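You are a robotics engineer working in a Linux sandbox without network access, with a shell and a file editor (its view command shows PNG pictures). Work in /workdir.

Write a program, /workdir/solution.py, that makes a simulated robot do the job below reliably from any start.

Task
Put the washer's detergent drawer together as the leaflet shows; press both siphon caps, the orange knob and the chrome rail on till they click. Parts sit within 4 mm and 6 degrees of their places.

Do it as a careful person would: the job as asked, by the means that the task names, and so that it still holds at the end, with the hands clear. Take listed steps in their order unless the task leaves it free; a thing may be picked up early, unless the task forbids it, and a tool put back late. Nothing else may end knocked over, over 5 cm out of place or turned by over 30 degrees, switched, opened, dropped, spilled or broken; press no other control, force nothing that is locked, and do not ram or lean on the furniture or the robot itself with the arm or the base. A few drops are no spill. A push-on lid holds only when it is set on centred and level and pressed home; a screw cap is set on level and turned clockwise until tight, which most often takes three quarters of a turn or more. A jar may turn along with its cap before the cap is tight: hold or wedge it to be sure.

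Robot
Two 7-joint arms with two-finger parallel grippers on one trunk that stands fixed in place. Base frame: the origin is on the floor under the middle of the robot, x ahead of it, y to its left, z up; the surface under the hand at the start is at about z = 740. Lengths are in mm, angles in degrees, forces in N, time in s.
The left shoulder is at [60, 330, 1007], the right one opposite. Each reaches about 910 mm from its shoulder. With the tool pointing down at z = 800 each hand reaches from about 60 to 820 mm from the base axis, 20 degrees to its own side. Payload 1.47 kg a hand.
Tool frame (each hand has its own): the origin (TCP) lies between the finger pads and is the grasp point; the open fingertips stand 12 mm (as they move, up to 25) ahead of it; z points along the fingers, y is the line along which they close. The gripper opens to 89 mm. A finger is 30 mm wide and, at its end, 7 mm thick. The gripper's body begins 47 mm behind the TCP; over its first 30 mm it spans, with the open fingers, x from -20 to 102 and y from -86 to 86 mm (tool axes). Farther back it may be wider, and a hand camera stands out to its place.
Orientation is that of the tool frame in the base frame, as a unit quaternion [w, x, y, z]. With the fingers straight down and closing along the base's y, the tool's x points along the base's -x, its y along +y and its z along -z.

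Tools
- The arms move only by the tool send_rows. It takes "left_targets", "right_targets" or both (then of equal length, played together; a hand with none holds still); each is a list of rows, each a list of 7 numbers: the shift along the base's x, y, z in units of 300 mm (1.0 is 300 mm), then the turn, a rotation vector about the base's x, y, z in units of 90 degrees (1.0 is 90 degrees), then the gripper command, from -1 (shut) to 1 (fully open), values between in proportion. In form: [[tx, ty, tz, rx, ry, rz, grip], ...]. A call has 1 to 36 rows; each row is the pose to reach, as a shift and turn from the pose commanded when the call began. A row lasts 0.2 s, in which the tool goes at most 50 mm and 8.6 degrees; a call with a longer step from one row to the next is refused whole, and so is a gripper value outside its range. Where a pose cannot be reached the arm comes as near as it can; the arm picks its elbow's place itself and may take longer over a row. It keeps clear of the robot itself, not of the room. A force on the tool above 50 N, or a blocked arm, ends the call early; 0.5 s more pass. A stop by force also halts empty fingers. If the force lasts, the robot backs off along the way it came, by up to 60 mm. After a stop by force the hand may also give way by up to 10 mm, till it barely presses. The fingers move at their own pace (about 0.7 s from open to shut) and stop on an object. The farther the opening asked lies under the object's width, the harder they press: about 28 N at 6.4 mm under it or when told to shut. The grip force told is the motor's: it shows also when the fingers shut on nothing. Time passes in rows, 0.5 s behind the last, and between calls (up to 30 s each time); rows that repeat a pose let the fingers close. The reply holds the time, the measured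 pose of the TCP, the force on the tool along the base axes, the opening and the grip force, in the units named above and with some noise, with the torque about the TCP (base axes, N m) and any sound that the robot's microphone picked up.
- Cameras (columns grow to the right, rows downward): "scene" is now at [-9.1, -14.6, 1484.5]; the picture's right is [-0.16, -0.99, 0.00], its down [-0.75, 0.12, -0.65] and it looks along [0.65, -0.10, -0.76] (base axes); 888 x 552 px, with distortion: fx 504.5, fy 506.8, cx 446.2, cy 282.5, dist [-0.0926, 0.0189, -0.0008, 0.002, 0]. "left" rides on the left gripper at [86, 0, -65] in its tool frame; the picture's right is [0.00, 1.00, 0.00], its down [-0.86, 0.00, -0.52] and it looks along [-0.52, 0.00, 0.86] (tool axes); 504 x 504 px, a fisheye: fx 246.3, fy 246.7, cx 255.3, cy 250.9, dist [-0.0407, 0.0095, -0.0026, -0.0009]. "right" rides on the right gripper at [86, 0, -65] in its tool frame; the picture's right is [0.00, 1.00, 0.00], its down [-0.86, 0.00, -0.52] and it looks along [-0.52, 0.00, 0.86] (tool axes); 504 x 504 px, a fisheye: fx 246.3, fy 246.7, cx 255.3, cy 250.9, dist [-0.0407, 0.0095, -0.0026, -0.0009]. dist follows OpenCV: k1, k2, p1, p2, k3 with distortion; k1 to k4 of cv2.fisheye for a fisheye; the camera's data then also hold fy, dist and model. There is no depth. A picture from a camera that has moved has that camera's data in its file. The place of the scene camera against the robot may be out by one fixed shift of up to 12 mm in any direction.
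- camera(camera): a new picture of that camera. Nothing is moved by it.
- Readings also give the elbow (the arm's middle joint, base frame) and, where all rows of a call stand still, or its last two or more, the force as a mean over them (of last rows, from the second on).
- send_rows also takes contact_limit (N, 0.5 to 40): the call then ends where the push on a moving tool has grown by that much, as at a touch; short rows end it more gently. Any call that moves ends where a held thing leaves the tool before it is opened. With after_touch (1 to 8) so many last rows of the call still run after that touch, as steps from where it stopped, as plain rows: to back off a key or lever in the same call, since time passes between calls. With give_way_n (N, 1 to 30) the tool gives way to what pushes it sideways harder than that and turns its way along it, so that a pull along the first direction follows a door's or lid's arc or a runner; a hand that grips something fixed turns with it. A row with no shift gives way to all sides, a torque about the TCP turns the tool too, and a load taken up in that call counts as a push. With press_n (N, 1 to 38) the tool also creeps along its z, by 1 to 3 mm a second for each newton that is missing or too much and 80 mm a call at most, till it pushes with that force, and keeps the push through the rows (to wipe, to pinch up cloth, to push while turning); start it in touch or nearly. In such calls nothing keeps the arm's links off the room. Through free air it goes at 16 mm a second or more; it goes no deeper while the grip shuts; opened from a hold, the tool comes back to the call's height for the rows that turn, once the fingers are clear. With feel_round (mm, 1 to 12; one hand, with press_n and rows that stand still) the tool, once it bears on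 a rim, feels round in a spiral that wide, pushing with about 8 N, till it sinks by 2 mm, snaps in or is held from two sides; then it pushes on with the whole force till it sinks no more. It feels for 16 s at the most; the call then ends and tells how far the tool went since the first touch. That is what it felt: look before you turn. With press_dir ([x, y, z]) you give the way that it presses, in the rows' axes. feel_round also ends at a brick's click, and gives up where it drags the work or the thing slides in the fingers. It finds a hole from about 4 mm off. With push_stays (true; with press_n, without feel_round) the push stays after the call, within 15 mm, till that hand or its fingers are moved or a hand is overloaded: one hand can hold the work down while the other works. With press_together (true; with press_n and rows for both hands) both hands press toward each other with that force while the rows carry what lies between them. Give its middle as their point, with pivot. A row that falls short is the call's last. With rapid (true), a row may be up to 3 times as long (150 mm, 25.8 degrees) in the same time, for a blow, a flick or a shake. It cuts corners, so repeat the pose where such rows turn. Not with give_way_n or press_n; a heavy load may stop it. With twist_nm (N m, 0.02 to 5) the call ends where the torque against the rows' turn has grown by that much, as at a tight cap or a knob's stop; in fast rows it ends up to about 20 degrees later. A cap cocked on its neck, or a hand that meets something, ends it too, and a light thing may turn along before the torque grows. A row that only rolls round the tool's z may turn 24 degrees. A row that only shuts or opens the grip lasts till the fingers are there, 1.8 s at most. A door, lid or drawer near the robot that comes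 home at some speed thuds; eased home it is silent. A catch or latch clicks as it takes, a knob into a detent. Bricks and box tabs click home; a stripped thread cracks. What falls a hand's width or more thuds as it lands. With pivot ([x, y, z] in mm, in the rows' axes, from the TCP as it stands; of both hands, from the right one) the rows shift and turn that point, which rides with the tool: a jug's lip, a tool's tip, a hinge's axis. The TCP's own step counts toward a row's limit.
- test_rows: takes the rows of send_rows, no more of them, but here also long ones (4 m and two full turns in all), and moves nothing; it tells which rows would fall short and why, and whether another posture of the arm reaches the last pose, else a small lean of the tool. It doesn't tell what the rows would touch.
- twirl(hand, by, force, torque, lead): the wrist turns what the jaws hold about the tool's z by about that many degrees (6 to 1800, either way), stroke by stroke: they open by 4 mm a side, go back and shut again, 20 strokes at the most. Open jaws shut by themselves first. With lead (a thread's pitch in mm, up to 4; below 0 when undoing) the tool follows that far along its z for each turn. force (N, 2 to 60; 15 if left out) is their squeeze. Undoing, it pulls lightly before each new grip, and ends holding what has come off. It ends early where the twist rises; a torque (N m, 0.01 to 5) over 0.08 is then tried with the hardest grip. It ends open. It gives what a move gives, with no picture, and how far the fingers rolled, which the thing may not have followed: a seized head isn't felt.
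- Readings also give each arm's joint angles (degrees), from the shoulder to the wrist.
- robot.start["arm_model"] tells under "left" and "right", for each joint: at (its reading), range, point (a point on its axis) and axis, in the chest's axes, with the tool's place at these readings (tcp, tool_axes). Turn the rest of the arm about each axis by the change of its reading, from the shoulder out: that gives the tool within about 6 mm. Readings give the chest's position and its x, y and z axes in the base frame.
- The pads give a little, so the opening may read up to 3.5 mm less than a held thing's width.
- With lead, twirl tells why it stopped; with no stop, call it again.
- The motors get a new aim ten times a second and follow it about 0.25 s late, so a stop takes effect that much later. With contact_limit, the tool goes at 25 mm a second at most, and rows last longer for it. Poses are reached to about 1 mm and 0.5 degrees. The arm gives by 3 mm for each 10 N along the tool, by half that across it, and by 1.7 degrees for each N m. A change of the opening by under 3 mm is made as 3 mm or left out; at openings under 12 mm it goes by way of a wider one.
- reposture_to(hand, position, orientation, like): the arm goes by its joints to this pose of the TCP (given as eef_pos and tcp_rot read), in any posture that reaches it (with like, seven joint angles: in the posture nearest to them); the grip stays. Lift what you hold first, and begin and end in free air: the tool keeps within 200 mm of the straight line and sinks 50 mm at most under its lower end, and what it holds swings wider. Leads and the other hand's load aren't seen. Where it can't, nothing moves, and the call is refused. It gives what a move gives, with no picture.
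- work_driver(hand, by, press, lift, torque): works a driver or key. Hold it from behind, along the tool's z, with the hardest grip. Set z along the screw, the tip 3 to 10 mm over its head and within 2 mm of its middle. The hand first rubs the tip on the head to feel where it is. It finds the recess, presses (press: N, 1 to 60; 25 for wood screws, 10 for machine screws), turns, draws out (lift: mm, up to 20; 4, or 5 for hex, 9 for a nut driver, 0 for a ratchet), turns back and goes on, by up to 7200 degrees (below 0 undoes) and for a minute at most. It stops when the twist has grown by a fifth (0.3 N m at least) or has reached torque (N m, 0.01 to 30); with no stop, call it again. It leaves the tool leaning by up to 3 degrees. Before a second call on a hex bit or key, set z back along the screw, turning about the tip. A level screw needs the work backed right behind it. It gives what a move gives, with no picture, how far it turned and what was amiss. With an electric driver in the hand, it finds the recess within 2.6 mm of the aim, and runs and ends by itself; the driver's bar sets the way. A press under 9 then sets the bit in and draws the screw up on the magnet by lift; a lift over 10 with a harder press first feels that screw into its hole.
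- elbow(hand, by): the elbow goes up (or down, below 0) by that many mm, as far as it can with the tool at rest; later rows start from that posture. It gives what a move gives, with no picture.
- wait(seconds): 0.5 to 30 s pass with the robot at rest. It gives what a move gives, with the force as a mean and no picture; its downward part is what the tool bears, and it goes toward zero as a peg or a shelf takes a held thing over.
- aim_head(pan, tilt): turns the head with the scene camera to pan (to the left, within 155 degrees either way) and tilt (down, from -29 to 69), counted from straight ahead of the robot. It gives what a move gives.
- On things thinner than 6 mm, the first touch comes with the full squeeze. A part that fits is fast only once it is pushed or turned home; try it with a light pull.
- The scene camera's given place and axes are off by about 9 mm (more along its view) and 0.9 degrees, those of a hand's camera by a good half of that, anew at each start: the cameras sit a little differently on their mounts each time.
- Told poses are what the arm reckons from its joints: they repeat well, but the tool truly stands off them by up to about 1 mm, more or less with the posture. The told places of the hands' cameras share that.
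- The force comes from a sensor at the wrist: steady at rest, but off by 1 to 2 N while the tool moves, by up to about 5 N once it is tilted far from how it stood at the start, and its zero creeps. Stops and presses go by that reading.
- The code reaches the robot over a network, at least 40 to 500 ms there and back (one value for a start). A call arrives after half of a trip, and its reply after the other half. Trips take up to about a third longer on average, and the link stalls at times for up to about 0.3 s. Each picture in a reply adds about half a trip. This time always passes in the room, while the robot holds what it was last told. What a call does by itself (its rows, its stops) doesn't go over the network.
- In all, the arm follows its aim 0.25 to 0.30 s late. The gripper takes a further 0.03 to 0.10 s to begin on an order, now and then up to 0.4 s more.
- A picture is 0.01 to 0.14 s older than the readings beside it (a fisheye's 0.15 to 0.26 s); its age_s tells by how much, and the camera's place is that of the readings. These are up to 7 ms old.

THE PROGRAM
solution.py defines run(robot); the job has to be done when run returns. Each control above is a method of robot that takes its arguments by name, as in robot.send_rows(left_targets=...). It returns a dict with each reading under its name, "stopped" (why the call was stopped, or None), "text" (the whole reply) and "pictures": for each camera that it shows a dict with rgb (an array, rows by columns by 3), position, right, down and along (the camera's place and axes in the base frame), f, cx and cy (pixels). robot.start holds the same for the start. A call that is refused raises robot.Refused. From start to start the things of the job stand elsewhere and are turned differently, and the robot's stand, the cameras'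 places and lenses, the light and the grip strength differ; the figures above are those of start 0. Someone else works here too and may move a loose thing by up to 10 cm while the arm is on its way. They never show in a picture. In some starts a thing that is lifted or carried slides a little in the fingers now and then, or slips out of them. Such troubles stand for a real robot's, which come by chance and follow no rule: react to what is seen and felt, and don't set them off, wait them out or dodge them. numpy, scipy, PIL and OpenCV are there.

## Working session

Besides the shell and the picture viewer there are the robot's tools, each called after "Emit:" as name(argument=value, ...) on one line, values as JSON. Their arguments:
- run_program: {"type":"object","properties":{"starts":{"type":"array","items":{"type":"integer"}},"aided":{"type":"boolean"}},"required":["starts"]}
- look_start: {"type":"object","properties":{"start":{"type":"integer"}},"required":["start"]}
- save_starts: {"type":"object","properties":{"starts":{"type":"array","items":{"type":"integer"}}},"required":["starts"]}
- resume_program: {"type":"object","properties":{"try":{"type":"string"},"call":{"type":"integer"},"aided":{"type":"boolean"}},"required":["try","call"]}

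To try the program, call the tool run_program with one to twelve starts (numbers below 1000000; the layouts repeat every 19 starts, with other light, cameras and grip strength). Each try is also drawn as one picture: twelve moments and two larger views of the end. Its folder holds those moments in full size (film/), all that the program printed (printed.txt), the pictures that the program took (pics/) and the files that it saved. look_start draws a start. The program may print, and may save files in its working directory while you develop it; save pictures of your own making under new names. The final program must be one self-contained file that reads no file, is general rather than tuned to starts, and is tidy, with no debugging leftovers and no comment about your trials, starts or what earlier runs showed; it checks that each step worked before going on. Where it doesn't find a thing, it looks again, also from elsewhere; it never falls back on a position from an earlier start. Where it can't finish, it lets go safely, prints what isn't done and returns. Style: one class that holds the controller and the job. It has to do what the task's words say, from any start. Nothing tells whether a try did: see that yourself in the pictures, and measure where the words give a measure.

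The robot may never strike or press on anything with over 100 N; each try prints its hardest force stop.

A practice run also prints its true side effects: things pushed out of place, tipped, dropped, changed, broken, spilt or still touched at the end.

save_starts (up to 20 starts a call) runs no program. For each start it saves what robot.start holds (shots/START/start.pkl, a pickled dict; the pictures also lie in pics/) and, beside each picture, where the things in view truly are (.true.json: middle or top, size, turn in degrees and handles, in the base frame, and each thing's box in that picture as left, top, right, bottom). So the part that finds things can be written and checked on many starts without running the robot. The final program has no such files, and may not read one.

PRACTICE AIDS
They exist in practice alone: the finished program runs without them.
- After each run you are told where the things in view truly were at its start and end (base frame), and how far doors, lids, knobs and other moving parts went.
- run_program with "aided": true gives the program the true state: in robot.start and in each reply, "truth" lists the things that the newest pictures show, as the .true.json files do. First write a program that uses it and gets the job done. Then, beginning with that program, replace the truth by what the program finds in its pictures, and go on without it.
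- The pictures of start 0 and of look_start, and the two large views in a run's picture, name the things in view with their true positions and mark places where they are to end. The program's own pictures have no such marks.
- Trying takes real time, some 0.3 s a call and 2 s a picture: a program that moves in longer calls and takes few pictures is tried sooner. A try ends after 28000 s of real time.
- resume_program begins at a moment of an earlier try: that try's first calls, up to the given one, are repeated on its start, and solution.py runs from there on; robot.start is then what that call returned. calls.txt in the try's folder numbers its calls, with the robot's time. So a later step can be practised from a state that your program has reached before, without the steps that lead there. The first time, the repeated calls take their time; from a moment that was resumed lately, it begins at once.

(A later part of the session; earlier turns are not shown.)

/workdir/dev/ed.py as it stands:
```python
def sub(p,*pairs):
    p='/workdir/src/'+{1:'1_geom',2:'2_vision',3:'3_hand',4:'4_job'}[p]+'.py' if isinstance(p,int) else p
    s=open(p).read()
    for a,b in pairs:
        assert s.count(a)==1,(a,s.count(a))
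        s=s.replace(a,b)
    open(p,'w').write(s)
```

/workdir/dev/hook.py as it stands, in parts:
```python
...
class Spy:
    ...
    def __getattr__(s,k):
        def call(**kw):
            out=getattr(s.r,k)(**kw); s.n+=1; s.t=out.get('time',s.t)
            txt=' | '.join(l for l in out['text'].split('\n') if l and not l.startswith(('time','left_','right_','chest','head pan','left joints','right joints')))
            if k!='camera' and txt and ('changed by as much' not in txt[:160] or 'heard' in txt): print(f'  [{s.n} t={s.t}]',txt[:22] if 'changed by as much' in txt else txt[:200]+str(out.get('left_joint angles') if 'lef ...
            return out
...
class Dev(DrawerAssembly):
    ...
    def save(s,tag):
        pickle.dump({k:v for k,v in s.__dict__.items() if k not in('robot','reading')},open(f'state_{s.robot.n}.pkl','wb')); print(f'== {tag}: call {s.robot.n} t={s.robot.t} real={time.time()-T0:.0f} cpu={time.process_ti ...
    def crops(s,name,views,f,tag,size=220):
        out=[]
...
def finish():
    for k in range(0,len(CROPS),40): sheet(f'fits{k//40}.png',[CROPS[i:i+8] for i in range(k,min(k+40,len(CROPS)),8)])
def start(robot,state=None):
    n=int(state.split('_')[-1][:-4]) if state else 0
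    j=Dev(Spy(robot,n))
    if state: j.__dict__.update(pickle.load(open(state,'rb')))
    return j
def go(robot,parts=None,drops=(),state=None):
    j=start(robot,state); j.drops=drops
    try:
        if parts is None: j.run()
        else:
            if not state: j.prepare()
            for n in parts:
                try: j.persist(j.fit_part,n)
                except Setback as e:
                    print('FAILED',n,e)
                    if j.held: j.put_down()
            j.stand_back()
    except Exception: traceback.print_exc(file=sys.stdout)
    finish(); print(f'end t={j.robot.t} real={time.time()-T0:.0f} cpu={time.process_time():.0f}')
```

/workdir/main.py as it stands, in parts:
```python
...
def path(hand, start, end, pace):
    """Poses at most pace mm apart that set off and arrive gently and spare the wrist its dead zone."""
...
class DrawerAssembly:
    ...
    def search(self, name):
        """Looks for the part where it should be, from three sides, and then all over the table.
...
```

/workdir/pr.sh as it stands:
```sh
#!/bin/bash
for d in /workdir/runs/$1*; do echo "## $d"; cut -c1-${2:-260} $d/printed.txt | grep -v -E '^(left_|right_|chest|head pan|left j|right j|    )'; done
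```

Emit:
run_program(starts=[102,103,104,105,107,109])

```text
start 102: the program ran to its end; ended at 732 s after 380 calls; force stops 0; side effects: none; picture: runs/016_start102/film.png
truly, at the start (base frame, mm): detergent drawer shell middle [510.0, -32.0, 769.0], turned 94.0 degrees; liquid gate middle [671.0, 160.0, 775.0], turned -92.0 degrees; drawer divider middle [675.0, 279.0, 775.0], turned -92.0 degrees; prewash insert middle [567.0, -205.0, 773.0], turned -100.0 degrees; softener cover middle [543.0, -338.0, 756.0], turned -10.0 degrees; drawer front panel middle [686.0, -298.0, 782.0], turned -100.0 degrees; blue siphon cap middle [602.0, 151.0, 757.0], turned 154.0 degrees; pink siphon cap middle [531.0, 173.0, 757.0], turned 132.0 degrees; release knob middle [566.0, 294.0, 752.0], turned -92.0 degrees; chrome grip rail middle [623.0, -287.0, 751.0], turned -100.0 degrees; drawer insert tray middle [613.0, 222.0, 749.0], turned -92.0 degrees; drawer front tray middle [609.0, -284.0, 749.0], turned -100.0 degrees
truly, at the end (base frame, mm): detergent drawer shell middle [382.0, -1.0, 769.0], turned -8.0 degrees; liquid gate middle [334.0, 9.0, 775.0], turned -8.0 degrees; drawer divider middle [437.0, 13.0, 775.0], turned -9.0 degrees; prewash insert middle [428.0, -63.0, 773.0], turned -8.0 degrees; softener cover middle [380.0, -44.0, 794.0], turned -8.0 degrees; drawer front panel middle [369.0, -103.0, 782.0], turned -8.0 degrees; blue siphon cap middle [395.0, 67.0, 779.0], turned -19.0 degrees; pink siphon cap middle [444.0, 60.0, 779.0], turned -23.0 degrees; release knob middle [345.0, 91.0, 798.0], turned -54.0 degrees; chrome grip rail middle [368.0, -106.0, 822.0], turned -8.0 degrees; drawer front tray middle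 [608.0, -284.0, 749.0], turned -100.0 degrees; drawer insert tray middle [613.0, 223.0, 749.0], turned -93.0 degrees; hand towel middle [566.0, -708.0, 1173.0], its own corners [[445.0, -712.0, 1045.0], [684.0, -719.0, 1047.0], [682.0, -696.0, 1055.0], [448.0, -701.0, 1056.0]], 6% lying open
touch 4 True 67.0 [-0.7  0.6  0.9]
== knob: call 278 t=543.3 real=737 cpu=30
  280 locate knob 0.95 [566.2 294.8 751.9] x140 z6 tilt0
  283 locate knob 0.95 [566.4 294.4 751.9] x133 z18 tilt0
  286 close knob left [566.4 294.4 773.   -2.4  -0.   -0. ] 24 23.9
  294 hand knob 0.85 shell 0.92 [ 0.7 -0.6] off [-0.6  1.4 46.3] [ 0.3 -0.2 -0.3] slid [ 1.  -0.3 -0.7]
  297 hand knob 0.72 shell 0.79 [0.3 0.1] off [-0.6 -0.1 14.9] [ 1.1 -0.4  0.4] slid [0.5 0.3 0. ]
  299 down True [ 1.2 -0.2  6.7]
  302 hand knob 0.68 shell 0.79 [ 0.3 -0.4] off [-1.2  0.2 14.7] [ 0.4 -0.6 -0. ] slid [ 0.  -0.   0.3]
  [305 t=587.7] heard: snap | stopped 
  305 down True [-0.1 -0.5  0.4]
  305 release [-0.1 -0.5  0.4]
  312 touch 4 True 65.9 [-0.1 -0.5 -0.1]
== panel: call 313 t=601.1 real=823 cpu=32
  316 locate panel 0.83 [ 686.3 -297.3  782. ] x-100 z169 tilt1
  319 locate panel 0.8 [ 685.4 -297.2  782.1] x-100 z-7 tilt0
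  322 close panel right [ 681.7 -296.5  823.5 -100.1   -0.5    0. ] 13.5 13.7
  330 hand panel 0.81 shell 0.89 [-0.1  0.9] off [ 0.6  0.2 93.5] [ 0.8  0.2 -0.2] slid [ 0.4 -0.6 -1.7]
  333 hand panel 0.82 shell 0.85 [-0.1  0. ] off [-0.3  1.2 52.6] [ 0.4 -0.2 -0.1] slid [-0.3 -1.1 -0.1]
  335 down True [0.7 0.4 1.9]
  335 release [0.7 0.4 1.9]
  342 touch 4 True 81.1 [-0.5  0.6  0.7]
== rail: call 343 t=661.5 real=913 cpu=34
  346 locate rail 0.84 [ 622.7 -285.3  750.8] x80 z-108 tilt0
  350 locate rail 0.75 [ 623.1 -283.9  750.4] x80 z25 tilt0
  353 close rail right [ 623.1 -283.9  773.6 -100.3   -0.     0. ] 22 22.1
  359 hand rail 0.85 shell 0.85 [ 0.7 -0.8] off [ 2.3  0.9 20.8] [ 0.4 -0.2  0.2] slid [2.6 0.2 1. ]
  362 hand rail 0.86 shell 0.84 [-0.1  0.1] off [ 0.7  0.9 14. ] [0.6 0.4 0. ] slid [ 0.3 -0.2 -0.1]
  364 down True [1.1 0.3 2.4]
  364 release [1.1 0.3 2.4]
  370 touch 4 True 90.4 [-0.2  0.4  1.5]
  [371 t=714.4] heard: snap | stopped 
  371 touch 38 True 89.3 [0.1 0.4 1. ]
== inspect: call 372 t=716.4 real=997 cpu=37
  inspect blue cap 0.85 [-0.1  0.2  0.7] [-0.2 -0.3 -0.1]
  inspect pink cap 0.86 [ 0.4 -0.3  0.8] [-0.6 -0.7 -0. ]
  inspect gate 0.60 [2.  2.  1.4] [ 1.6 -1.8 -1.7]
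  inspect divider 0.52 [-0.8  0.2  1.5] [0.  0.2 0.1]
  inspect insert 0.92 [0.3 1.1 0.1] [ 0.2 -0.4  0.2]
  inspect cover 0.88 [ 0.6 -0.  -0.1] [0.8 0.1 0.6]
  inspect knob 0.89 [ 0.1 -0.3  1.1] [-1.1 -0.3  0.2]
  inspect panel 0.84 [0.5 2.1 0.6] [ 0.4 -0.   0. ]
  inspect rail 0.78 [1.1 1.2 0.6] [3.3 0.3 0.6]
The drawer is put together.
end t=732.4 real=1013 cpu=37

start 103: the program ran to its end; ended at 700 s after 370 calls; force stops 0; side effects: none; picture: runs/016_start103/film.png
truly, at the start (base frame, mm): detergent drawer shell middle [608.0, -16.0, 769.0], turned 98.0 degrees; liquid gate middle [684.0, 172.0, 775.0], turned -87.0 degrees; drawer divider middle [677.0, 292.0, 775.0], turned -87.0 degrees; prewash insert middle [551.0, -210.0, 773.0], turned -83.0 degrees; softener cover middle [567.0, -344.0, 756.0], turned 7.0 degrees; drawer front panel middle [692.0, -263.0, 782.0], turned -83.0 degrees; blue siphon cap middle [602.0, 159.0, 757.0], turned -60.0 degrees; pink siphon cap middle [572.0, 217.0, 757.0], turned -73.0 degrees; release knob middle [567.0, 296.0, 752.0], turned -87.0 degrees; chrome grip rail middle [629.0, -271.0, 751.0], turned -83.0 degrees; drawer front tray middle [614.0, -273.0, 749.0], turned -83.0 degrees
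truly, at the end (base frame, mm): detergent drawer shell middle [393.0, -8.0, 769.0], turned 1.0 degrees; liquid gate middle [343.0, -5.0, 775.0], turned 1.0 degrees; drawer divider middle [445.0, 13.0, 775.0], turned 1.0 degrees; prewash insert middle [446.0, -64.0, 773.0], turned 2.0 degrees; softener cover middle [396.0, -52.0, 794.0], turned 1.0 degrees; drawer front panel middle [395.0, -110.0, 782.0], turned 1.0 degrees; blue siphon cap middle [394.0, 61.0, 779.0], turned -11.0 degrees; pink siphon cap middle [444.0, 62.0, 779.0], turned -10.0 degrees; release knob middle [342.0, 77.0, 798.0], turned -35.0 degrees; chrome grip rail middle [395.0, -114.0, 822.0], turned 1.0 degrees; drawer front tray middle [613.0, -273.0, 749.0], turned -83.0 degrees; drawer insert tray middle [619.0, 228.0, 749.0], turned -86.0 degrees; hand towel middle [566.0, -709.0, 1173.0], its own corners [[445.0, -712.0, 1045.0], [684.0, -719.0, 1047.0], [682.0, -696.0, 1055.0], [448.0, -701.0, 1056.0]], 6% lying open
.4  0.4 15.2] [ 0.7 -0.6 -0.1] slid [ 0.6 -0.3 -0.3]
  271 down True [ 0.7 -0.1  6.9]
  274 hand knob 0.59 shell 0.85 [ 0.7 -1.1] off [-0.7  0.4 15.4] [ 0.2 -0.2 -0. ] slid [-0.2  0.9  0.2]
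  277 down True [ 0.6 -0.9  8.6]
  280 hand knob 0.64 shell 0.86 [0.1 0.3] off [-1.2 -0.8 15.6] [ 0.7 -0.6 -0. ] slid [ 0.2  0.1 -0.1]
  283 hand knob 0.58 shell 0.88 [-0.1 -0.2] off [ 0.7  0.3 14.3] [ 0.8 -0.7 -0. ] slid [-0.1 -0.  -0. ]
  286 down True [0.4 0.5 2.3]
  286 release [0.4 0.5 2.3]
  293 touch 4 True 66.8 [0.3 0.1 0.5]
  [294 t=548.6] heard: snap | stopped 
  294 touch 38 True 65.5 [-1.7  0.   3.6]
== panel: call 295 t=550.5 real=757 cpu=27
  298 locate panel 0.62 [ 692.4 -261.8  782.2] x-83 z174 tilt0
  302 locate panel 0.83 [ 692.6 -262.3  782.2] x-83 z144 tilt0
  305 locate panel 0.67 [ 692.4 -262.8  782.3] x-83 z176 tilt0
  308 close panel right [ 688.1 -263.3  823.6  -82.9    0.4   -0. ] 13.5 13.7
  316 hand panel 0.84 shell 0.82 [-0.3  0.7] off [ 1.2 -0.8 91.8] [ 0.3 -0.1  0.1] slid [-0.4 -0.2 -0.4]
  319 hand panel 0.85 shell 0.86 [-0.1 -0. ] off [-0.5  0.2 52.2] [-0.  -0.3  0.1] slid [0.1 0.6 0.3]
  321 down True [1.2 0.4 1.3]
  321 release [1.2 0.4 1.3]
  328 touch 4 True 80.9 [ 0.  -0.5  0.4]
== rail: call 329 t=622.5 real=861 cpu=36
  332 locate rail 0.65 [ 630.2 -268.9  750.9] x96 z180 tilt0
  336 locate rail 0.8 [ 629.2 -268.4  751. ] x98 z-169 tilt0
  340 locate rail 0.7 [ 628.6 -267.9  751.1] x97 z-176 tilt0
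  343 close rail right [ 628.5 -267.9  774.3  -82.7    0.2   -0. ] 22 22.0
  349 hand rail 0.88 shell 0.89 [-0.2 -0.3] off [ 2.2 -0.6 22.5] [-0.   0.5 -0. ] slid [ 2.5  0.1 -0.6]
  352 hand rail 0.85 shell 0.82 [-0.2 -0.1] off [-0.4  0.5 13.7] [ 0.7  0.1 -0.1] slid [-0.  -0.2  0.3]
  354 down True [1.2 1.  1.7]
  354 release [1.2 1.  1.7]
  360 touch 4 True 90.3 [-0.3 -0.3  0.1]
  [361 t=682.3] heard: snap | stopped 
  361 touch 38 True 89.0 [-0.9 -0.5  0.6]
== inspect: call 362 t=684.2 real=948 cpu=40
  inspect blue cap 0.83 [ 0.7 -0.3  0.4] [-0.2 -0.8 -0.2]
  inspect pink cap 0.73 [-0.2 -0.5  0.2] [ 0.5  0.6 -0.3]
  inspect gate 0.56 [3.2 0.8 1.5] [-0.1 -1.4 -0.3]
  inspect divider 0.52 [-1.1  0.4  1.4] [ 1.2  1.5 -0.5]
  inspect insert 0.91 [-0.6  0.2  0.1] [ 1.3 -0.3  0.6]
  inspect cover 0.84 [-0.4 -0.9 -0.2] [ 0.7  0.4 -0.7]
  inspect knob 0.73 [0.5 0.5 1.4] [-0.8 -0.4  0. ]
  inspect panel 0.82 [0.6 1.3 1. ] [ 0.7  0.1 -0.4]
  inspect rail 0.71 [1.1 0.8 0.5] [ 3.3 -0.  -1. ]
The drawer is put together.
end t=700.0 real=964 cpu=41

start 104: the program ran to its end; ended at 670 s after 373 calls; force stops 0; side effects: none; picture: runs/016_start104/film.png
truly, at the start (base frame, mm): detergent drawer shell middle [577.0, -95.0, 769.0], turned -96.0 degrees; liquid gate middle [727.0, 147.0, 775.0], turned -93.0 degrees; drawer divider middle [733.0, 267.0, 775.0], turned -93.0 degrees; prewash insert middle [611.0, -286.0, 773.0], turned -93.0 degrees; softener cover middle [603.0, -421.0, 756.0], turned -3.0 degrees; drawer front panel middle [740.0, -364.0, 782.0], turned -93.0 degrees; blue siphon cap middle [687.0, 222.0, 757.0], turned 55.0 degrees; pink siphon cap middle [594.0, 187.0, 757.0], turned -43.0 degrees; release knob middle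 [624.0, 282.0, 752.0], turned -93.0 degrees; chrome grip rail middle [676.0, -360.0, 751.0], turned -93.0 degrees; drawer front tray middle [661.0, -360.0, 749.0], turned -93.0 degrees
truly, at the end (base frame, mm): detergent drawer shell middle [435.0, -9.0, 769.0], turned 1.0 degrees; liquid gate middle [385.0, -6.0, 775.0], turned 0.0 degrees; drawer divider middle [488.0, 12.0, 775.0], turned 0.0 degrees; prewash insert middle [488.0, -64.0, 773.0], turned 1.0 degrees; softener cover middle [439.0, -53.0, 794.0], turned 1.0 degrees; drawer front panel middle [436.0, -112.0, 782.0], turned 1.0 degrees; blue siphon cap middle [437.0, 60.0, 779.0], turned 1.0 degrees; pink siphon cap middle [487.0, 60.0, 779.0], turned 12.0 degrees; release knob middle [384.0, 76.0, 798.0], turned -32.0 degrees; chrome grip rail middle [436.0, -116.0, 822.0], turned 0.0 degrees; drawer front tray middle [661.0, -360.0, 749.0], turned -93.0 degrees; drawer insert tray middle [670.0, 211.0, 749.0], turned -94.0 degrees
] x104 z-25 tilt0
  276 locate knob 0.95 [624.2 283.  751.9] x99 z-39 tilt0
  279 close knob left [624.2 283.  773.  -16.2   0.   -0. ] 24 23.6
  287 hand knob 0.73 shell 0.95 [0.3 0.1] off [ 0.8  0.2 46.2] [ 0.9 -1.   0.3] slid [ 1.2  0.4 -0.6]
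  290 hand knob 0.68 shell 0.94 [-0.1 -0.1] off [ 0.4  0.8 14.8] [ 1.1 -1.1 -0.2] slid [ 0.3 -0.   0.3]
  293 hand knob 0.66 shell 0.94 [0.2 0.2] off [-0.  -0.2 15.1] [ 0.5 -0.1  0.1] slid [ 0.2 -0.1  0. ]
  295 down True [ 0.  -0.8  1.9]
  295 release [ 0.  -0.8  1.9]
  300 refit 0.94 [ 0.2 -2. ]
  302 touch 4 True 66.7 [-0.5  0.   0.8]
  [303 t=550.3] heard: snap | stopped 
  303 touch 38 True 65.8 [-1.5  0.4  2.1]
== panel: call 304 t=552.1 real=752 cpu=34
  307 locate panel 0.85 [ 740.7 -364.3  782.1] x-93 z175 tilt1
  310 locate panel 0.73 [ 740.6 -364.3  782.1] x-93 z-177 tilt1
  313 close panel right [ 736.1 -364.   823.4  -93.5    0.6    0. ] 13.5 13.6
  321 hand panel 0.83 shell 0.87 [-0.1  0.4] off [ 1.  -1.  91.5] [-0.3  0.1  0.1] slid [0.6 0.1 0.1]
  324 hand panel 0.83 shell 0.84 [-0.2 -0.1] off [-0.2 -1.3 51.5] [-1.2  0.1  0. ] slid [0.2 1.3 0.2]
  326 down True [1.1 0.4 1.1]
  326 release [1.1 0.4 1.1]
  333 touch 4 True 81.0 [-0.4 -0.2  0.8]
== rail: call 334 t=606.7 real=833 cpu=35
  336 locate rail 0.78 [ 675.2 -360.2  750.7] x86 z-10 tilt0
  340 locate rail 0.9 [ 676.2 -360.   750.6] x87 z24 tilt0
  343 close rail right [ 676.2 -360.   773.8  -93.4   -0.1    0. ] 22 21.9
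  350 hand rail 0.77 shell 0.93 [-0.2 -0.5] off [ 0.7  0.3 22.3] [1.  0.2 0.4] slid [ 0.5 -0.2 -0.6]
  353 hand rail 0.82 shell 0.9 [-0.2 -0.1] off [ 1.1 -0.3 14. ] [-0.8  1.   0.1] slid [1.  0.4 0.2]
  356 hand rail 0.80 shell 0.89 [ 0.1 -0. ] off [ 0.1 -0.2 13.9] [ 1.  -0.6  0.2] slid [ 0.  -0.1 -0.3]
  [358 t=646.1] heard: snap | stopped 
  358 down True [-0.   0.7  1.2]
  358 release [-0.   0.7  1.2]
  364 touch 4 True 89.3 [-0.1 -0.1  0.3]
== inspect: call 365 t=655.3 real=902 cpu=38
  inspect blue cap 0.87 [ 1.  -0.3  0.5] [-0.2 -1.5  0.1]
  inspect pink cap 0.81 [ 0.6 -0.3  0.5] [ 0.1 -0.7 -0.2]
  inspect gate 0.66 [ 1.4 -0.9  1.4] [-1.4 -1.3 -0.3]
  inspect divider 0.60 [0.3 0.2 1.5] [ 0.8 -0.  -0.4]
  inspect insert 0.87 [-1.2  0.4  0.4] [0.5 0.4 0.2]
  inspect cover 0.90 [-0.2 -0.2 -0.2] [ 0.7  0.3 -0.5]
  inspect knob 0.84 [ 0.1 -0.3  0.8] [-1.6  0.1 -0.1]
  inspect panel 0.91 [-0.5  2.2  0.6] [ 1.3 -0.1 -0.1]
  inspect rail 0.76 [-0.3  0.9  1. ] [ 3.3 -0.  -0.5]
The drawer is put together.
end t=670.2 real=918 cpu=39

start 105: the program ran to its end; ended at 771 s after 388 calls; force stops 1, the hardest at 50 N; side effects: none; picture: runs/016_start105/film.png
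truly, at the start (base frame, mm): detergent drawer shell middle [585.0, -130.0, 769.0], turned -90.0 degrees; liquid gate middle [680.0, 67.0, 775.0], turned -83.0 degrees; drawer divider middle [665.0, 186.0, 775.0], turned -83.0 degrees; prewash insert middle [560.0, -291.0, 773.0], turned -95.0 degrees; softener cover middle [548.0, -425.0, 756.0], turned -5.0 degrees; drawer front panel middle [687.0, -373.0, 782.0], turned -95.0 degrees; blue siphon cap middle [543.0, 50.0, 756.0], turned -9.0 degrees; pink siphon cap middle [613.0, 17.0, 757.0], turned -111.0 degrees; release knob middle [555.0, 183.0, 752.0], turned -83.0 degrees; chrome grip rail middle [624.0, -367.0, 751.0], turned -95.0 degrees; drawer insert tray middle [613.0, 120.0, 749.0], turned -83.0 degrees; drawer front tray middle [609.0, -366.0, 749.0], turned -95.0 degrees
truly, at the end (base frame, mm): detergent drawer shell middle [399.0, -17.0, 769.0], turned 1.0 degrees; liquid gate middle [349.0, -14.0, 775.0], turned 1.0 degrees; drawer divider middle [451.0, 5.0, 775.0], turned 1.0 degrees; prewash insert middle [452.0, -71.0, 773.0], turned 1.0 degrees; softener cover middle [403.0, -60.0, 794.0], turned 2.0 degrees; drawer front panel middle [402.0, -120.0, 782.0], turned 1.0 degrees; blue siphon cap middle [401.0, 52.0, 779.0], turned 147.0 degrees; pink siphon cap middle [450.0, 53.0, 779.0], turned 13.0 degrees; release knob middle [348.0, 68.0, 798.0], turned -11.0 degrees; chrome grip rail middle [402.0, -124.0, 822.0], turned 2.0 degrees; drawer front tray middle [609.0, -366.0, 749.0], turned -95.0 degrees; drawer insert tray middle [614.0, 119.0, 749.0], turned -82.0 degrees
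50 N
  350 hand rail 0.71 shell 0.87 [-0.2 -0. ] off [ 0.3  1.1 13.6] [ 0.1  0.5 -1.2] slid [-0.2 -0.4  0.4]
  [351 t=717.7] stops so far: 1, the hardest at 50 N
  352 down True [0.1 0.  7.9]
  [353 t=721.2] stops so far: 1, the hardest at 50 N
  355 hand rail 0.72 shell 0.87 [0.1 0. ] off [ 0.4 -0.1 14.4] [-0.3  0.6 -0.2] slid [ 0.5 -0.5 -0.3]
  [356 t=723.5] stops so far: 1, the hardest at 50 N
  [357 t=724.6] stops so far: 1, the hardest at 50 N
  358 down True [ 0.5 -0.4  8.5]
  [359 t=728.1] stops so far: 1, the hardest at 50 N
  361 hand rail 0.79 shell 0.87 [-0.1  0.1] off [-0.4 -0.8 13.3] [-1.  -0.4  0. ] slid [ 0.1 -0.1 -0. ]
  [362 t=730.1] stops so far: 1, the hardest at 50 N
  [363 t=731.4] stops so far: 1, the hardest at 50 N
  364 down True [0.3 1.  8.4]
  [365 t=734.9] stops so far: 1, the hardest at 50 N
  367 hand rail 0.77 shell 0.9 [ 0. -0.] off [-1.2 -0.8 13.7] [ 0.5 -0.4  1.2] slid [0.1 0.9 0.1]
  [368 t=737.0] stops so far: 1, the hardest at 50 N
  370 hand rail 0.81 shell 0.87 [-0.1 -0.2] off [ 1.  -0.1 13.3] [ 0.3 -0.5  0.3] slid [-0.2  0.3  0.2]
  [371 t=739.3] stops so far: 1, the hardest at 50 N
  [372 t=740.5] stops so far: 1, the hardest at 50 N
  [373 t=743.5] heard: snap | stops so
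  373 down True [1.6 0.6 0.9]
  373 release [1.6 0.6 0.9]
  [374 t=745.0] stops so far: 1, the hardest at 50 N
  [375 t=746.6] stops so far: 1, the hardest at 50 N
  [376 t=747.8] stops so far: 1, the hardest at 50 N
  [378 t=750.0] stops so far: 1, the hardest at 50 N
  379 touch 4 True 89.2 [0.4 0.  1.6]
  [380 t=754.2] stops so far: 1, the hardest at 50 N
== inspect: call 380 t=754.2 real=1017 cpu=36
  [381 t=756.2] stops so far: 1, the hardest at 50 N
  [382 t=760.2] stops so far: 1, the hardest at 50 N
  inspect blue cap 0.75 [-0.  -1.  -0.3] [0.  0.6 0.6]
  inspect pink cap 0.75 [ 0.9 -0.7  0. ] [-0.5 -0.5  0. ]
  inspect gate 0.62 [1.4 0.8 1. ] [ 0.6 -1.4 -1.5]
  inspect divider 0.58 [-0.2 -0.8  0.8] [ 0.   0.3 -0.5]
  inspect insert 0.85 [-0.5 -0.2 -0.6] [-0.4  0.1 -0.5]
  inspect cover 0.81 [ 0.1 -1.2 -0.7] [0.8 0.5 1.7]
  inspect knob 0.78 [ 0.3 -1.   0.4] [-1.3 -0.2 -0.1]
  inspect panel 0.75 [0.9 0.3 0.7] [1.2 0.6 0.2]
  inspect rail 0.80 [ 0.4  0.6 -0.2] [ 3.6 -0.7 -0.7]
  [385 t=763.8] stops so far: 1, the hardest at 50 N
  [386 t=766.1] stops so far: 1, the hardest at 50 N
  [387 t=768.7] stops so far: 1, the hardest at 50 N
  [388 t=771.0] stops so far: 1, the hardest at 50 N
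The drawer is put together.
end t=771.0 real=1034 cpu=36

start 107: the program ran to its end; ended at 762 s after 390 calls; force stops 0; side effects: none; picture: runs/016_start107/film.png
truly, at the start (base frame, mm): detergent drawer shell middle [667.0, -39.0, 769.0], turned -68.0 degrees; liquid gate middle [772.0, 173.0, 775.0], turned -90.0 degrees; drawer divider middle [773.0, 293.0, 775.0], turned -90.0 degrees; prewash insert middle [655.0, -243.0, 773.0], turned -86.0 degrees; softener cover middle [664.0, -378.0, 756.0], turned 4.0 degrees; drawer front panel middle [793.0, -304.0, 782.0], turned -86.0 degrees; blue siphon cap middle [705.0, 153.0, 757.0], turned -100.0 degrees; pink siphon cap middle [627.0, 217.0, 757.0], turned -178.0 degrees; release knob middle [663.0, 303.0, 752.0], turned -90.0 degrees; chrome grip rail middle [729.0, -308.0, 751.0], turned -86.0 degrees; hand towel middle [666.0, -709.0, 1173.0], its own corners [[545.0, -712.0, 1045.0], [784.0, -719.0, 1047.0], [782.0, -696.0, 1055.0], [548.0, -701.0, 1056.0]], 6% lying open
truly, at the end (base frame, mm): detergent drawer shell middle [446.0, -10.0, 769.0], turned 1.0 degrees; liquid gate middle [396.0, -7.0, 775.0], turned 1.0 degrees; drawer divider middle [498.0, 12.0, 775.0], turned 2.0 degrees; prewash insert middle [499.0, -64.0, 773.0], turned 2.0 degrees; softener cover middle [450.0, -54.0, 794.0], turned 2.0 degrees; drawer front panel middle [449.0, -113.0, 782.0], turned 1.0 degrees; blue siphon cap middle [447.0, 59.0, 779.0], turned -10.0 degrees; pink siphon cap middle [496.0, 60.0, 779.0], turned -10.0 degrees; release knob middle [394.0, 74.0, 798.0], turned -39.0 degrees; chrome grip rail middle [449.0, -117.0, 822.0], turned 1.0 degrees; drawer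 front tray middle [719.0, -309.0, 749.0], turned -86.0 degrees; drawer insert tray middle [715.0, 233.0, 749.0], turned -90.0 degrees; hand towel middle [666.0, -709.0, 1173.0], its own corners [[545.0, -712.0, 1045.0], [784.0, -719.0, 1047.0], [782.0, -696.0, 1055.0], [548.0, -701.0, 1056.0]], 6% lying open
 -0.3]
  282 down True [1.4 0.6 3.2]
  282 release [1.4 0.6 3.2]
  287 refit 0.88 [1.2 1.7]
  289 touch 4 True 66.8 [ 0.  -0.1  1. ]
== knob: call 290 t=568.4 real=743 cpu=30
  293 locate knob 0.92 [664.4 303.3 752.2] x106 z22 tilt0
  296 locate knob 0.95 [664.5 303.1 752.2] x110 z25 tilt0
  299 close knob left [664.5 303.1 773.2  -4.5  -0.   -0. ] 24 23.9
  307 hand knob 0.76 shell 0.93 [ 0.6 -0. ] off [ 0.6  1.2 45.8] [ 0.6 -1.  -0.1] slid [ 1.2  0.1 -0.7]
  310 hand knob 0.67 shell 0.9 [-0.2  0.2] off [ 0.4  0.3 15.4] [ 0.9 -1.2 -0.1] slid [ 0.2 -0.3 -0.1]
  [312 t=608.1] heard: snap | stopped 
  312 down True [ 0.3 -0.3  0.9]
  312 release [ 0.3 -0.3  0.9]
  319 touch 4 True 65.7 [ 0.2 -0.3  0.2]
== panel: call 320 t=621.2 real=821 cpu=32
  323 locate panel 0.7 [ 794.  -303.4  782.2] x-86 z-141 tilt0
  327 locate panel 0.84 [ 793.8 -303.3  782.2] x-86 z-33 tilt0
  330 locate panel 0.69 [ 794.  -303.4  782.3] x-86 z-47 tilt0
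  333 close panel right [ 788.2 -303.9  823.5  -86.1    5.9   -0. ] 13.5 14.0
  341 hand panel 0.82 shell 0.87 [0.4 0.7] off [ 1.9 -2.9 92.9] [-1.2 -0.5 -0.4] slid [ 1.7  1.4 -0.9]
  344 hand panel 0.81 shell 0.86 [-0.2 -0. ] off [-0.2  0.3 51.9] [-0.3  0.1  0.3] slid [-0.7  0.  -0.4]
  346 down True [0.9 0.5 1.6]
  346 release [0.9 0.5 1.6]
  353 touch 4 True 80.9 [0.  0.2 0.8]
== rail: call 354 t=695.5 real=927 cpu=41
  356 locate rail 0.8 [ 734.9 -306.5  751.1] x95 z-160 tilt0
  360 locate rail 0.84 [ 733.6 -305.5  750.9] x94 z106 tilt0
  363 close rail right [ 733.6 -305.5  774.1  -86.     0.     0. ] 22 22.0
  370 hand rail 0.89 shell 0.86 [ 0.7 -0.8] off [ 1.9  0.7 23.1] [ 0.4  0.3 -0.3] slid [ 3.8 -0.7 -0.7]
  373 hand rail 0.87 shell 0.89 [-0.2 -0.1] off [ 0.1  0.1 13.6] [0.1 0.2 0.3] slid [-0.4  1.1  0.4]
  [375 t=735.8] heard: snap | stopped 
  375 down True [1.  0.2 0.9]
  375 release [1.  0.2 0.9]
  381 touch 4 True 89.1 [ 0.3 -0.2  0.9]
== inspect: call 382 t=745.9 real=995 cpu=44
  inspect blue cap 0.82 [-0.3 -0.2  0.5] [-0.5  0.4  0.2]
  inspect pink cap 0.80 [ 0.2 -0.3  0.5] [-0.2 -0.2 -0.3]
  inspect gate 0.64 [2.8 1.1 1.5] [-0.1 -2.2 -0.6]
  inspect divider 0.50 [ 0.2 -0.   1.5] [ 0.2 -0.1 -0.5]
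  inspect insert 0.87 [-1.3  0.9 -0.1] [ 0.1  0.2 -0.2]
  inspect cover 0.92 [ 0.2 -1.3 -0.4] [ 0.6 -0.  -0.2]
  inspect knob 0.80 [-0.2  0.   0.5] [-1.5  0.1  0.1]
  inspect panel 0.84 [0.4 1.4 0.7] [ 0.8 -0.2 -0.3]
  inspect rail 0.76 [ 0.1 -0.1  0.9] [1.9 0.1 0.2]
The drawer is put together.
end t=762.1 real=1010 cpu=44

start 109: the program ran to its end; ended at 672 s after 367 calls; force stops 0; side effects: none; picture: runs/016_start109/film.png
truly, at the start (base frame, mm): detergent drawer shell middle [630.0, 0.0, 769.0], turned 91.0 degrees; liquid gate middle [665.0, 222.0, 775.0], turned -94.0 degrees; drawer divider middle [674.0, 341.0, 775.0], turned -94.0 degrees; prewash insert middle [560.0, -169.0, 773.0], turned -96.0 degrees; softener cover middle [545.0, -303.0, 756.0], turned -6.0 degrees; drawer front panel middle [686.0, -253.0, 782.0], turned -96.0 degrees; blue siphon cap middle [510.0, 299.0, 757.0], turned -110.0 degrees; pink siphon cap middle [630.0, 315.0, 757.0], turned -134.0 degrees; release knob middle [565.0, 359.0, 752.0], turned -94.0 degrees; chrome grip rail middle [622.0, -246.0, 751.0], turned -96.0 degrees; drawer insert tray middle [609.0, 286.0, 749.0], turned -94.0 degrees; small red t-shirt middle [859.0, 300.0, 764.0], its own corners (two of the hem, then the upper outer ends) [[866.0, 270.0, 741.0], [878.0, 292.0, 741.0], [835.0, 349.0, 741.0], [939.0, 284.0, 747.0]], the middle of its top edge [798.0, 299.0, 750.0], 23% lying open; drawer front tray middle [607.0, -245.0, 749.0], turned -96.0 degrees
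truly, at the end (base frame, mm): detergent drawer shell middle [376.0, -9.0, 769.0], turned 0.0 degrees; liquid gate middle [326.0, -5.0, 775.0], turned 0.0 degrees; drawer divider middle [428.0, 13.0, 775.0], turned 0.0 degrees; prewash insert middle [428.0, -65.0, 773.0], turned 1.0 degrees; softener cover middle [379.0, -53.0, 794.0], turned 0.0 degrees; drawer front panel middle [377.0, -111.0, 782.0], turned 0.0 degrees; blue siphon cap middle [379.0, 60.0, 779.0], turned -2.0 degrees; pink siphon cap middle [428.0, 60.0, 779.0], turned 12.0 degrees; release knob middle [326.0, 77.0, 798.0], turned -47.0 degrees; chrome grip rail middle [377.0, -115.0, 822.0], turned 0.0 degrees; drawer insert tray middle [610.0, 286.0, 749.0], turned -94.0 degrees; drawer front tray middle [607.0, -245.0, 749.0], turned -96.0 degrees; hand towel middle [566.0, -658.0, 1173.0], its own corners [[445.0, -662.0, 1045.0], [684.0, -669.0, 1047.0], [682.0, -646.0, 1055.0], [448.0, -651.0, 1056.0]], 6% lying open
wn True [1.9 0.3 0.5]
  262 release [1.9 0.3 0.5]
  267 refit 0.94 [2. 2.]
  269 touch 4 True 67.0 [-0.4 -0.7  0.3]
== knob: call 270 t=503.9 real=657 cpu=28
  272 locate knob 0.95 [564.  358.4 752. ] x86 z-34 tilt0
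  275 locate knob 0.95 [564.4 358.5 752. ] x94 z-40 tilt0
  278 close knob left [564.4 358.5 773.1  -1.4   0.    0. ] 24 24.0
  286 hand knob 0.78 shell 0.91 [-0.2 -0.9] off [ 0.1  1.1 46. ] [ 0.5 -0.3 -0.1] slid [ 0.5 -0.2 -0.6]
  289 hand knob 0.65 shell 0.89 [0.1 0.1] off [ 0.3  0.2 15.1] [ 0.8 -1.2 -0.1] slid [0.5 0.2 0.1]
  291 down True [ 0.5 -0.1  6.1]
  291 release [ 0.5 -0.1  6.1]
  298 touch 4 True 66.9 [ 0.5 -0.3  1. ]
  [299 t=551.9] heard: snap | stopped 
  299 touch 38 True 65.5 [-1.1 -0.4  3.2]
== panel: call 300 t=553.7 real=729 cpu=30
  305 locate panel 0.81 [ 685.9 -253.2  782.1] x-96 z-179 tilt1
  308 locate panel 0.81 [ 685.9 -252.4  782.3] x-96 z-174 tilt1
  311 close panel right [ 681.5 -252.   823.6  -96.3    0.5   -0. ] 13.5 13.6
  317 hand panel 0.81 shell 0.89 [0.3 0.5] off [ 1.  -0.7 92.7] [0.2 0.  0.1] slid [ 0.6  0.4 -1.2]
  320 hand panel 0.85 shell 0.86 [-0.1  0.2] off [-0.2 -0.7 51.6] [-0.   0.2  0.1] slid [-0.   0.3 -0.1]
  322 down True [0.7 0.8 1.3]
  322 release [0.7 0.8 1.3]
  329 touch 4 True 81.1 [-0.3 -0.8  0.3]
== rail: call 330 t=607.3 real=801 cpu=31
  333 locate rail 0.76 [ 622.7 -245.9  750.9] x85 z-111 tilt0
  337 locate rail 0.82 [ 622.1 -245.1  750.6] x84 z89 tilt0
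  340 close rail right [ 622.1 -245.1  773.8  -96.1    0.     0. ] 22 22.0
  346 hand rail 0.89 shell 0.9 [ 0.2 -0.6] off [ 2.2  0.3 22.3] [0.1 0.5 0.2] slid [ 1.9  0.8 -0.5]
  349 hand rail 0.84 shell 0.89 [-0.2  0.2] off [-0.2  0.6 14.2] [ 1.2 -0.2  0.3] slid [-0.1 -0.4 -0.1]
  351 down True [1.2 0.6 2. ]
  351 release [1.2 0.6 2. ]
  357 touch 4 True 90.3 [-0.3 -0.7  0.1]
  [358 t=655.6] heard: snap | stopped 
  358 touch 38 True 89.3 [-1.  -0.9  2.1]
== inspect: call 359 t=657.4 real=873 cpu=33
  inspect blue cap 0.83 [ 0.3 -0.5  0.3] [-0.1 -0.4  0.3]
  inspect pink cap 0.75 [ 0.7 -0.7  0.3] [-0.2 -0.8 -0.1]
  inspect gate 0.64 [ 0.9 -0.5  1.2] [-0.6 -0.8 -0.1]
  inspect divider 0.56 [-1.   0.7  1.4] [1.  0.1 0. ]
  inspect insert 0.85 [-1.2  1.6 -0.6] [ 1.3 -0.2  1.2]
  inspect cover 0.88 [-0.7 -1.4 -0.5] [ 0.9 -0.3 -1. ]
  inspect knob 0.80 [ 0.1 -0.3  0.6] [-1.3 -0.3 -0.1]
  inspect panel 0.84 [0.1 2.7 0.6] [ 0.8  0.1 -0. ]
  inspect rail 0.82 [0.3 1.3 0.9] [-0.2 -0.3 -0.7]
The drawer is put together.
end t=672.4 real=889 cpu=34
```

```bash
cd /workdir; ls runs/016_start105 | grep -v -E 'meas_|state_' ; grep -h -E "Setback|reach|thud|left the" runs/016*/printed.txt | cut -c1-200; grep -n -B14 -A6 -m1 "hardest at" runs/016_start105/printed.txt | cut -c1-260; for d in runs/016*; do echo $d; grep -E "^==|down|close" $d/printed.txt | sed -E 's/: call.*//; s/^ +[0-9]+ //; s/ +/ /g; s/close [a-z ]+(left|right) /\1/; s/down True//' | sed -E 's/(left|right)\[.*\] ([0-9.]+) ([0-9.]+)/\1:\2/' | tr '\n' ' ' | sed 's/==/\n  /g' | grep -v -E '^ +(insert|cover|inspect)' ; done
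```

```text
calls.txt
film
film.png
fits0.png
fits1.png
pics
printed.txt
solution.py
19-  78 touch 4 True 68.4 [ 0.3 -0.1  0.4]
20-  [79 t=180.1] heard: snap | stopped 
21-  79 touch 38 True 67.1 [-0.7  0.4  2.1]
22-== pink cap: call 80 t=182.2 real=218 cpu=13
23-  84 locate pink cap 0.82 [609.6  15.3 756.1] x7 z-9 tilt89
24-  87 locate pink cap 0.87 [611.   14.5 756.5] x-3 z-10 tilt84
25-  90 close pink cap left [627.7  11.7 777.2  -9.7   0.   -0. ] 26 25.6
26-  103 locate pink cap 0.77 [563.8 -93.1 750.4] x-109 z60 tilt83
27-  106 close pink cap left [ 576.7  -70.6  767.4 -119.9    0.   -55. ] 26 25.6
28-  113 hand pink cap 0.66 shell 0.84 [-0.5 -0.8] off [ 1.4  0.2 83.8] [ 0.  -0.8  0.5] slid [ 1.2  0.3 -1.5]
29-  116 hand pink cap 0.69 shell 0.83 [-0.1 -0.1] off [ 0.3  0.2 43.9] [-0.3  0.6  0.1] slid [-0.5  0.2  0.5]
30-  118 down True [ 0.2 -0.7  1.9]
31-  118 release [ 0.2 -0.7  1.9]
32-  125 touch 4 True 68.4 [ 0.1 -0.5  0.5]
33:  [126 t=280.4] heard: snap | stops so far: 1, the hardest at 50 N | stopped in row 12 (left hand): the force on the tool passed its limit at 50 N (the readings are from after the stop); the commanded pose is now the
34-  126 touch 38 True 67.5 [ 0.6 -0.6  0.1]
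35-  [127 t=282.2] stops so far: 1, the hardest at 50 N
36-== gate: call 127 t=282.2 real=350 cpu=16
37-  [128 t=286.2] stops so far: 1, the hardest at 50 N
38-  [129 t=287.4] stops so far: 1, the hardest at 50 N
39-  [130 t=289.8] stops so far: 1, the hardest at 50 N
runs/016_start102

   blue cap left:26 left:26 down False [0.4 0.2 4. ] 
   pink cap right:26 down False [-0.2 0.7 4.1] 
   gate left:12  [-0.2 0.6 2.1] 
   divider left:12  [ 0.6 -0.9 42.2]  [ 1.1 -1.2 42.7]  [-0.3 0.1 43.2]  [ 2.2 -0.2 1.4] 
   knob left:24  [ 1.2 -0.2 6.7]  [-0.1 -0.5 0.4] 
   panel right:13.5  [0.7 0.4 1.9] 
   rail right:22  [1.1 0.3 2.4] 
runs/016_start103

   blue cap left:26 left:26 down False [0.5 0.8 2.9] 
   pink cap left:26  [ 0.4 -0.2 1.6] 
   gate left:12  [ 0.5 -1. 1. ] 
   divider left:12  [ 0.7 -0.4 -0.9] 
   knob left:24  [ 0.7 -0.1 6.9]  [ 0.6 -0.9 8.6]  [0.4 0.5 2.3] 
   panel right:13.5  [1.2 0.4 1.3] 
   rail right:22  [1.2 1. 1.7] 
runs/016_start104

   blue cap left:26 down False [-0.5 0.8 4.1] 
   pink cap left:26 left:26  [0.3 0. 1.4] 
   gate left:12  [ 0.9 -1.4 0.9] 
   divider left:12  [ 0.6 -0.6 0.9] 
   knob left:24  [ 0. -0.8 1.9] 
   panel right:13.5  [1.1 0.4 1.1] 
   rail right:22  [-0. 0.7 1.2] 
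runs/016_start105

   blue cap left:26  [-0. -0. 2.3] 
   pink cap left:26 left:26  [ 0.2 -0.7 1.9] 
   gate left:12  [ 0.5 -0.8 0.2] 
   divider left:12  [ 0.3 -0.1 -0.2] 
   knob left:24  [ 0.3 -0.2 2.6] 
   panel right:13.5  [0.5 0.6 1.5] 
   rail right:22  [0.1 0. 7.9]  [ 0.5 -0.4 8.5]  [0.3 1. 8.4]  [1.6 0.6 0.9] 
runs/016_start107

   blue cap left:19 left:26 down False [0.2 0.1 4.1] 
   pink cap left:26 left:26  [ 0.2 -0.1 2.1] 
   gate left:26  [ 0.3 -0. 0.6] 
   divider left:12  [ 0.4 -1. 0. ] 
   knob left:24  [ 0.3 -0.3 0.9] 
   panel right:13.5  [0.9 0.5 1.6] 
   rail right:22  [1. 0.2 0.9] 
runs/016_start109

   blue cap left:26 down False [ 0.4 -0.6 12.4] 
   pink cap left:19 left:26  [ 0.7 -0.7 1.9] 
   gate left:12  [ 0.8 -1.4 1.3] 
   divider left:12  [ 0.3 -1.2 -0.3] 
   knob left:24  [ 0.5 -0.1 6.1] 
   panel right:13.5  [0.7 0.8 1.3] 
   rail right:22  [1.2 0.6 2. ] 
```

```bash
cd /workdir && python3 - <<'E'
import sys; sys.path.insert(0,'dev')
from ed import sub
sub('/workdir/dev/hook.py',
("    j=start(robot,state); j.drops=drops\n    try:","    j=start(robot,state); j.drops=drops; real=sys.stdout; sys.stdout=open('log.txt','w',buffering=1)\n    try:"),
("cpu={time.process_time():.0f}')\n","cpu={time.process_time():.0f}')\n") if 0 else ("    finish(); print(f'end t={j.robot.t} real={time.time()-T0:.0f} cpu={time.process_time():.0f}')",
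"    finish(); print(f'end t={j.robot.t} real={time.time()-T0:.0f} cpu={time.process_time():.0f}'); sys.stdout.close(); sys.stdout=real\n    print(*[l.strip()[:110] for l in open('log.txt') if re.search('Setback|Error|Not done|together|FAILED',l)][-8:],sep='\\n')"),
("'left joints','right joints')))","'left joints','right joints','stops so far')))"))
E
sed -i 's/printed.txt/log.txt/' pr.sh
cat > sm.sh <<'E'
#!/bin/bash
# short summary of a run's logs
for d in /workdir/runs/$1*; do echo "$(basename $d): $(grep -E "^==|down |close|Setback|thud|reach|large shell" $d/log.txt | sed -E 's/: call.*//; s/^ +[0-9]+ //; s/ +/ /g; s/close [a-z ]+(left|right) /\1/; s/down (True|False) //; s/large shell.*/S/; s/^ \[[0-9]+ t=[0-9.]+\] (.{0,40}).*/{\1}/' | sed -E 's/(l|r)(eft|ight)\[.*\] ([0-9.]+) ([0-9.]+)/\1\3/; s/^\[.* ([-0-9.]+) ?\]$/v\1/; s/== //' | tr '\n' ' ')"; done
E
chmod +x sm.sh; python3 -c "
import sys; sys.path.insert(0,'dev'); import hook"
```

```text
(no output)
```

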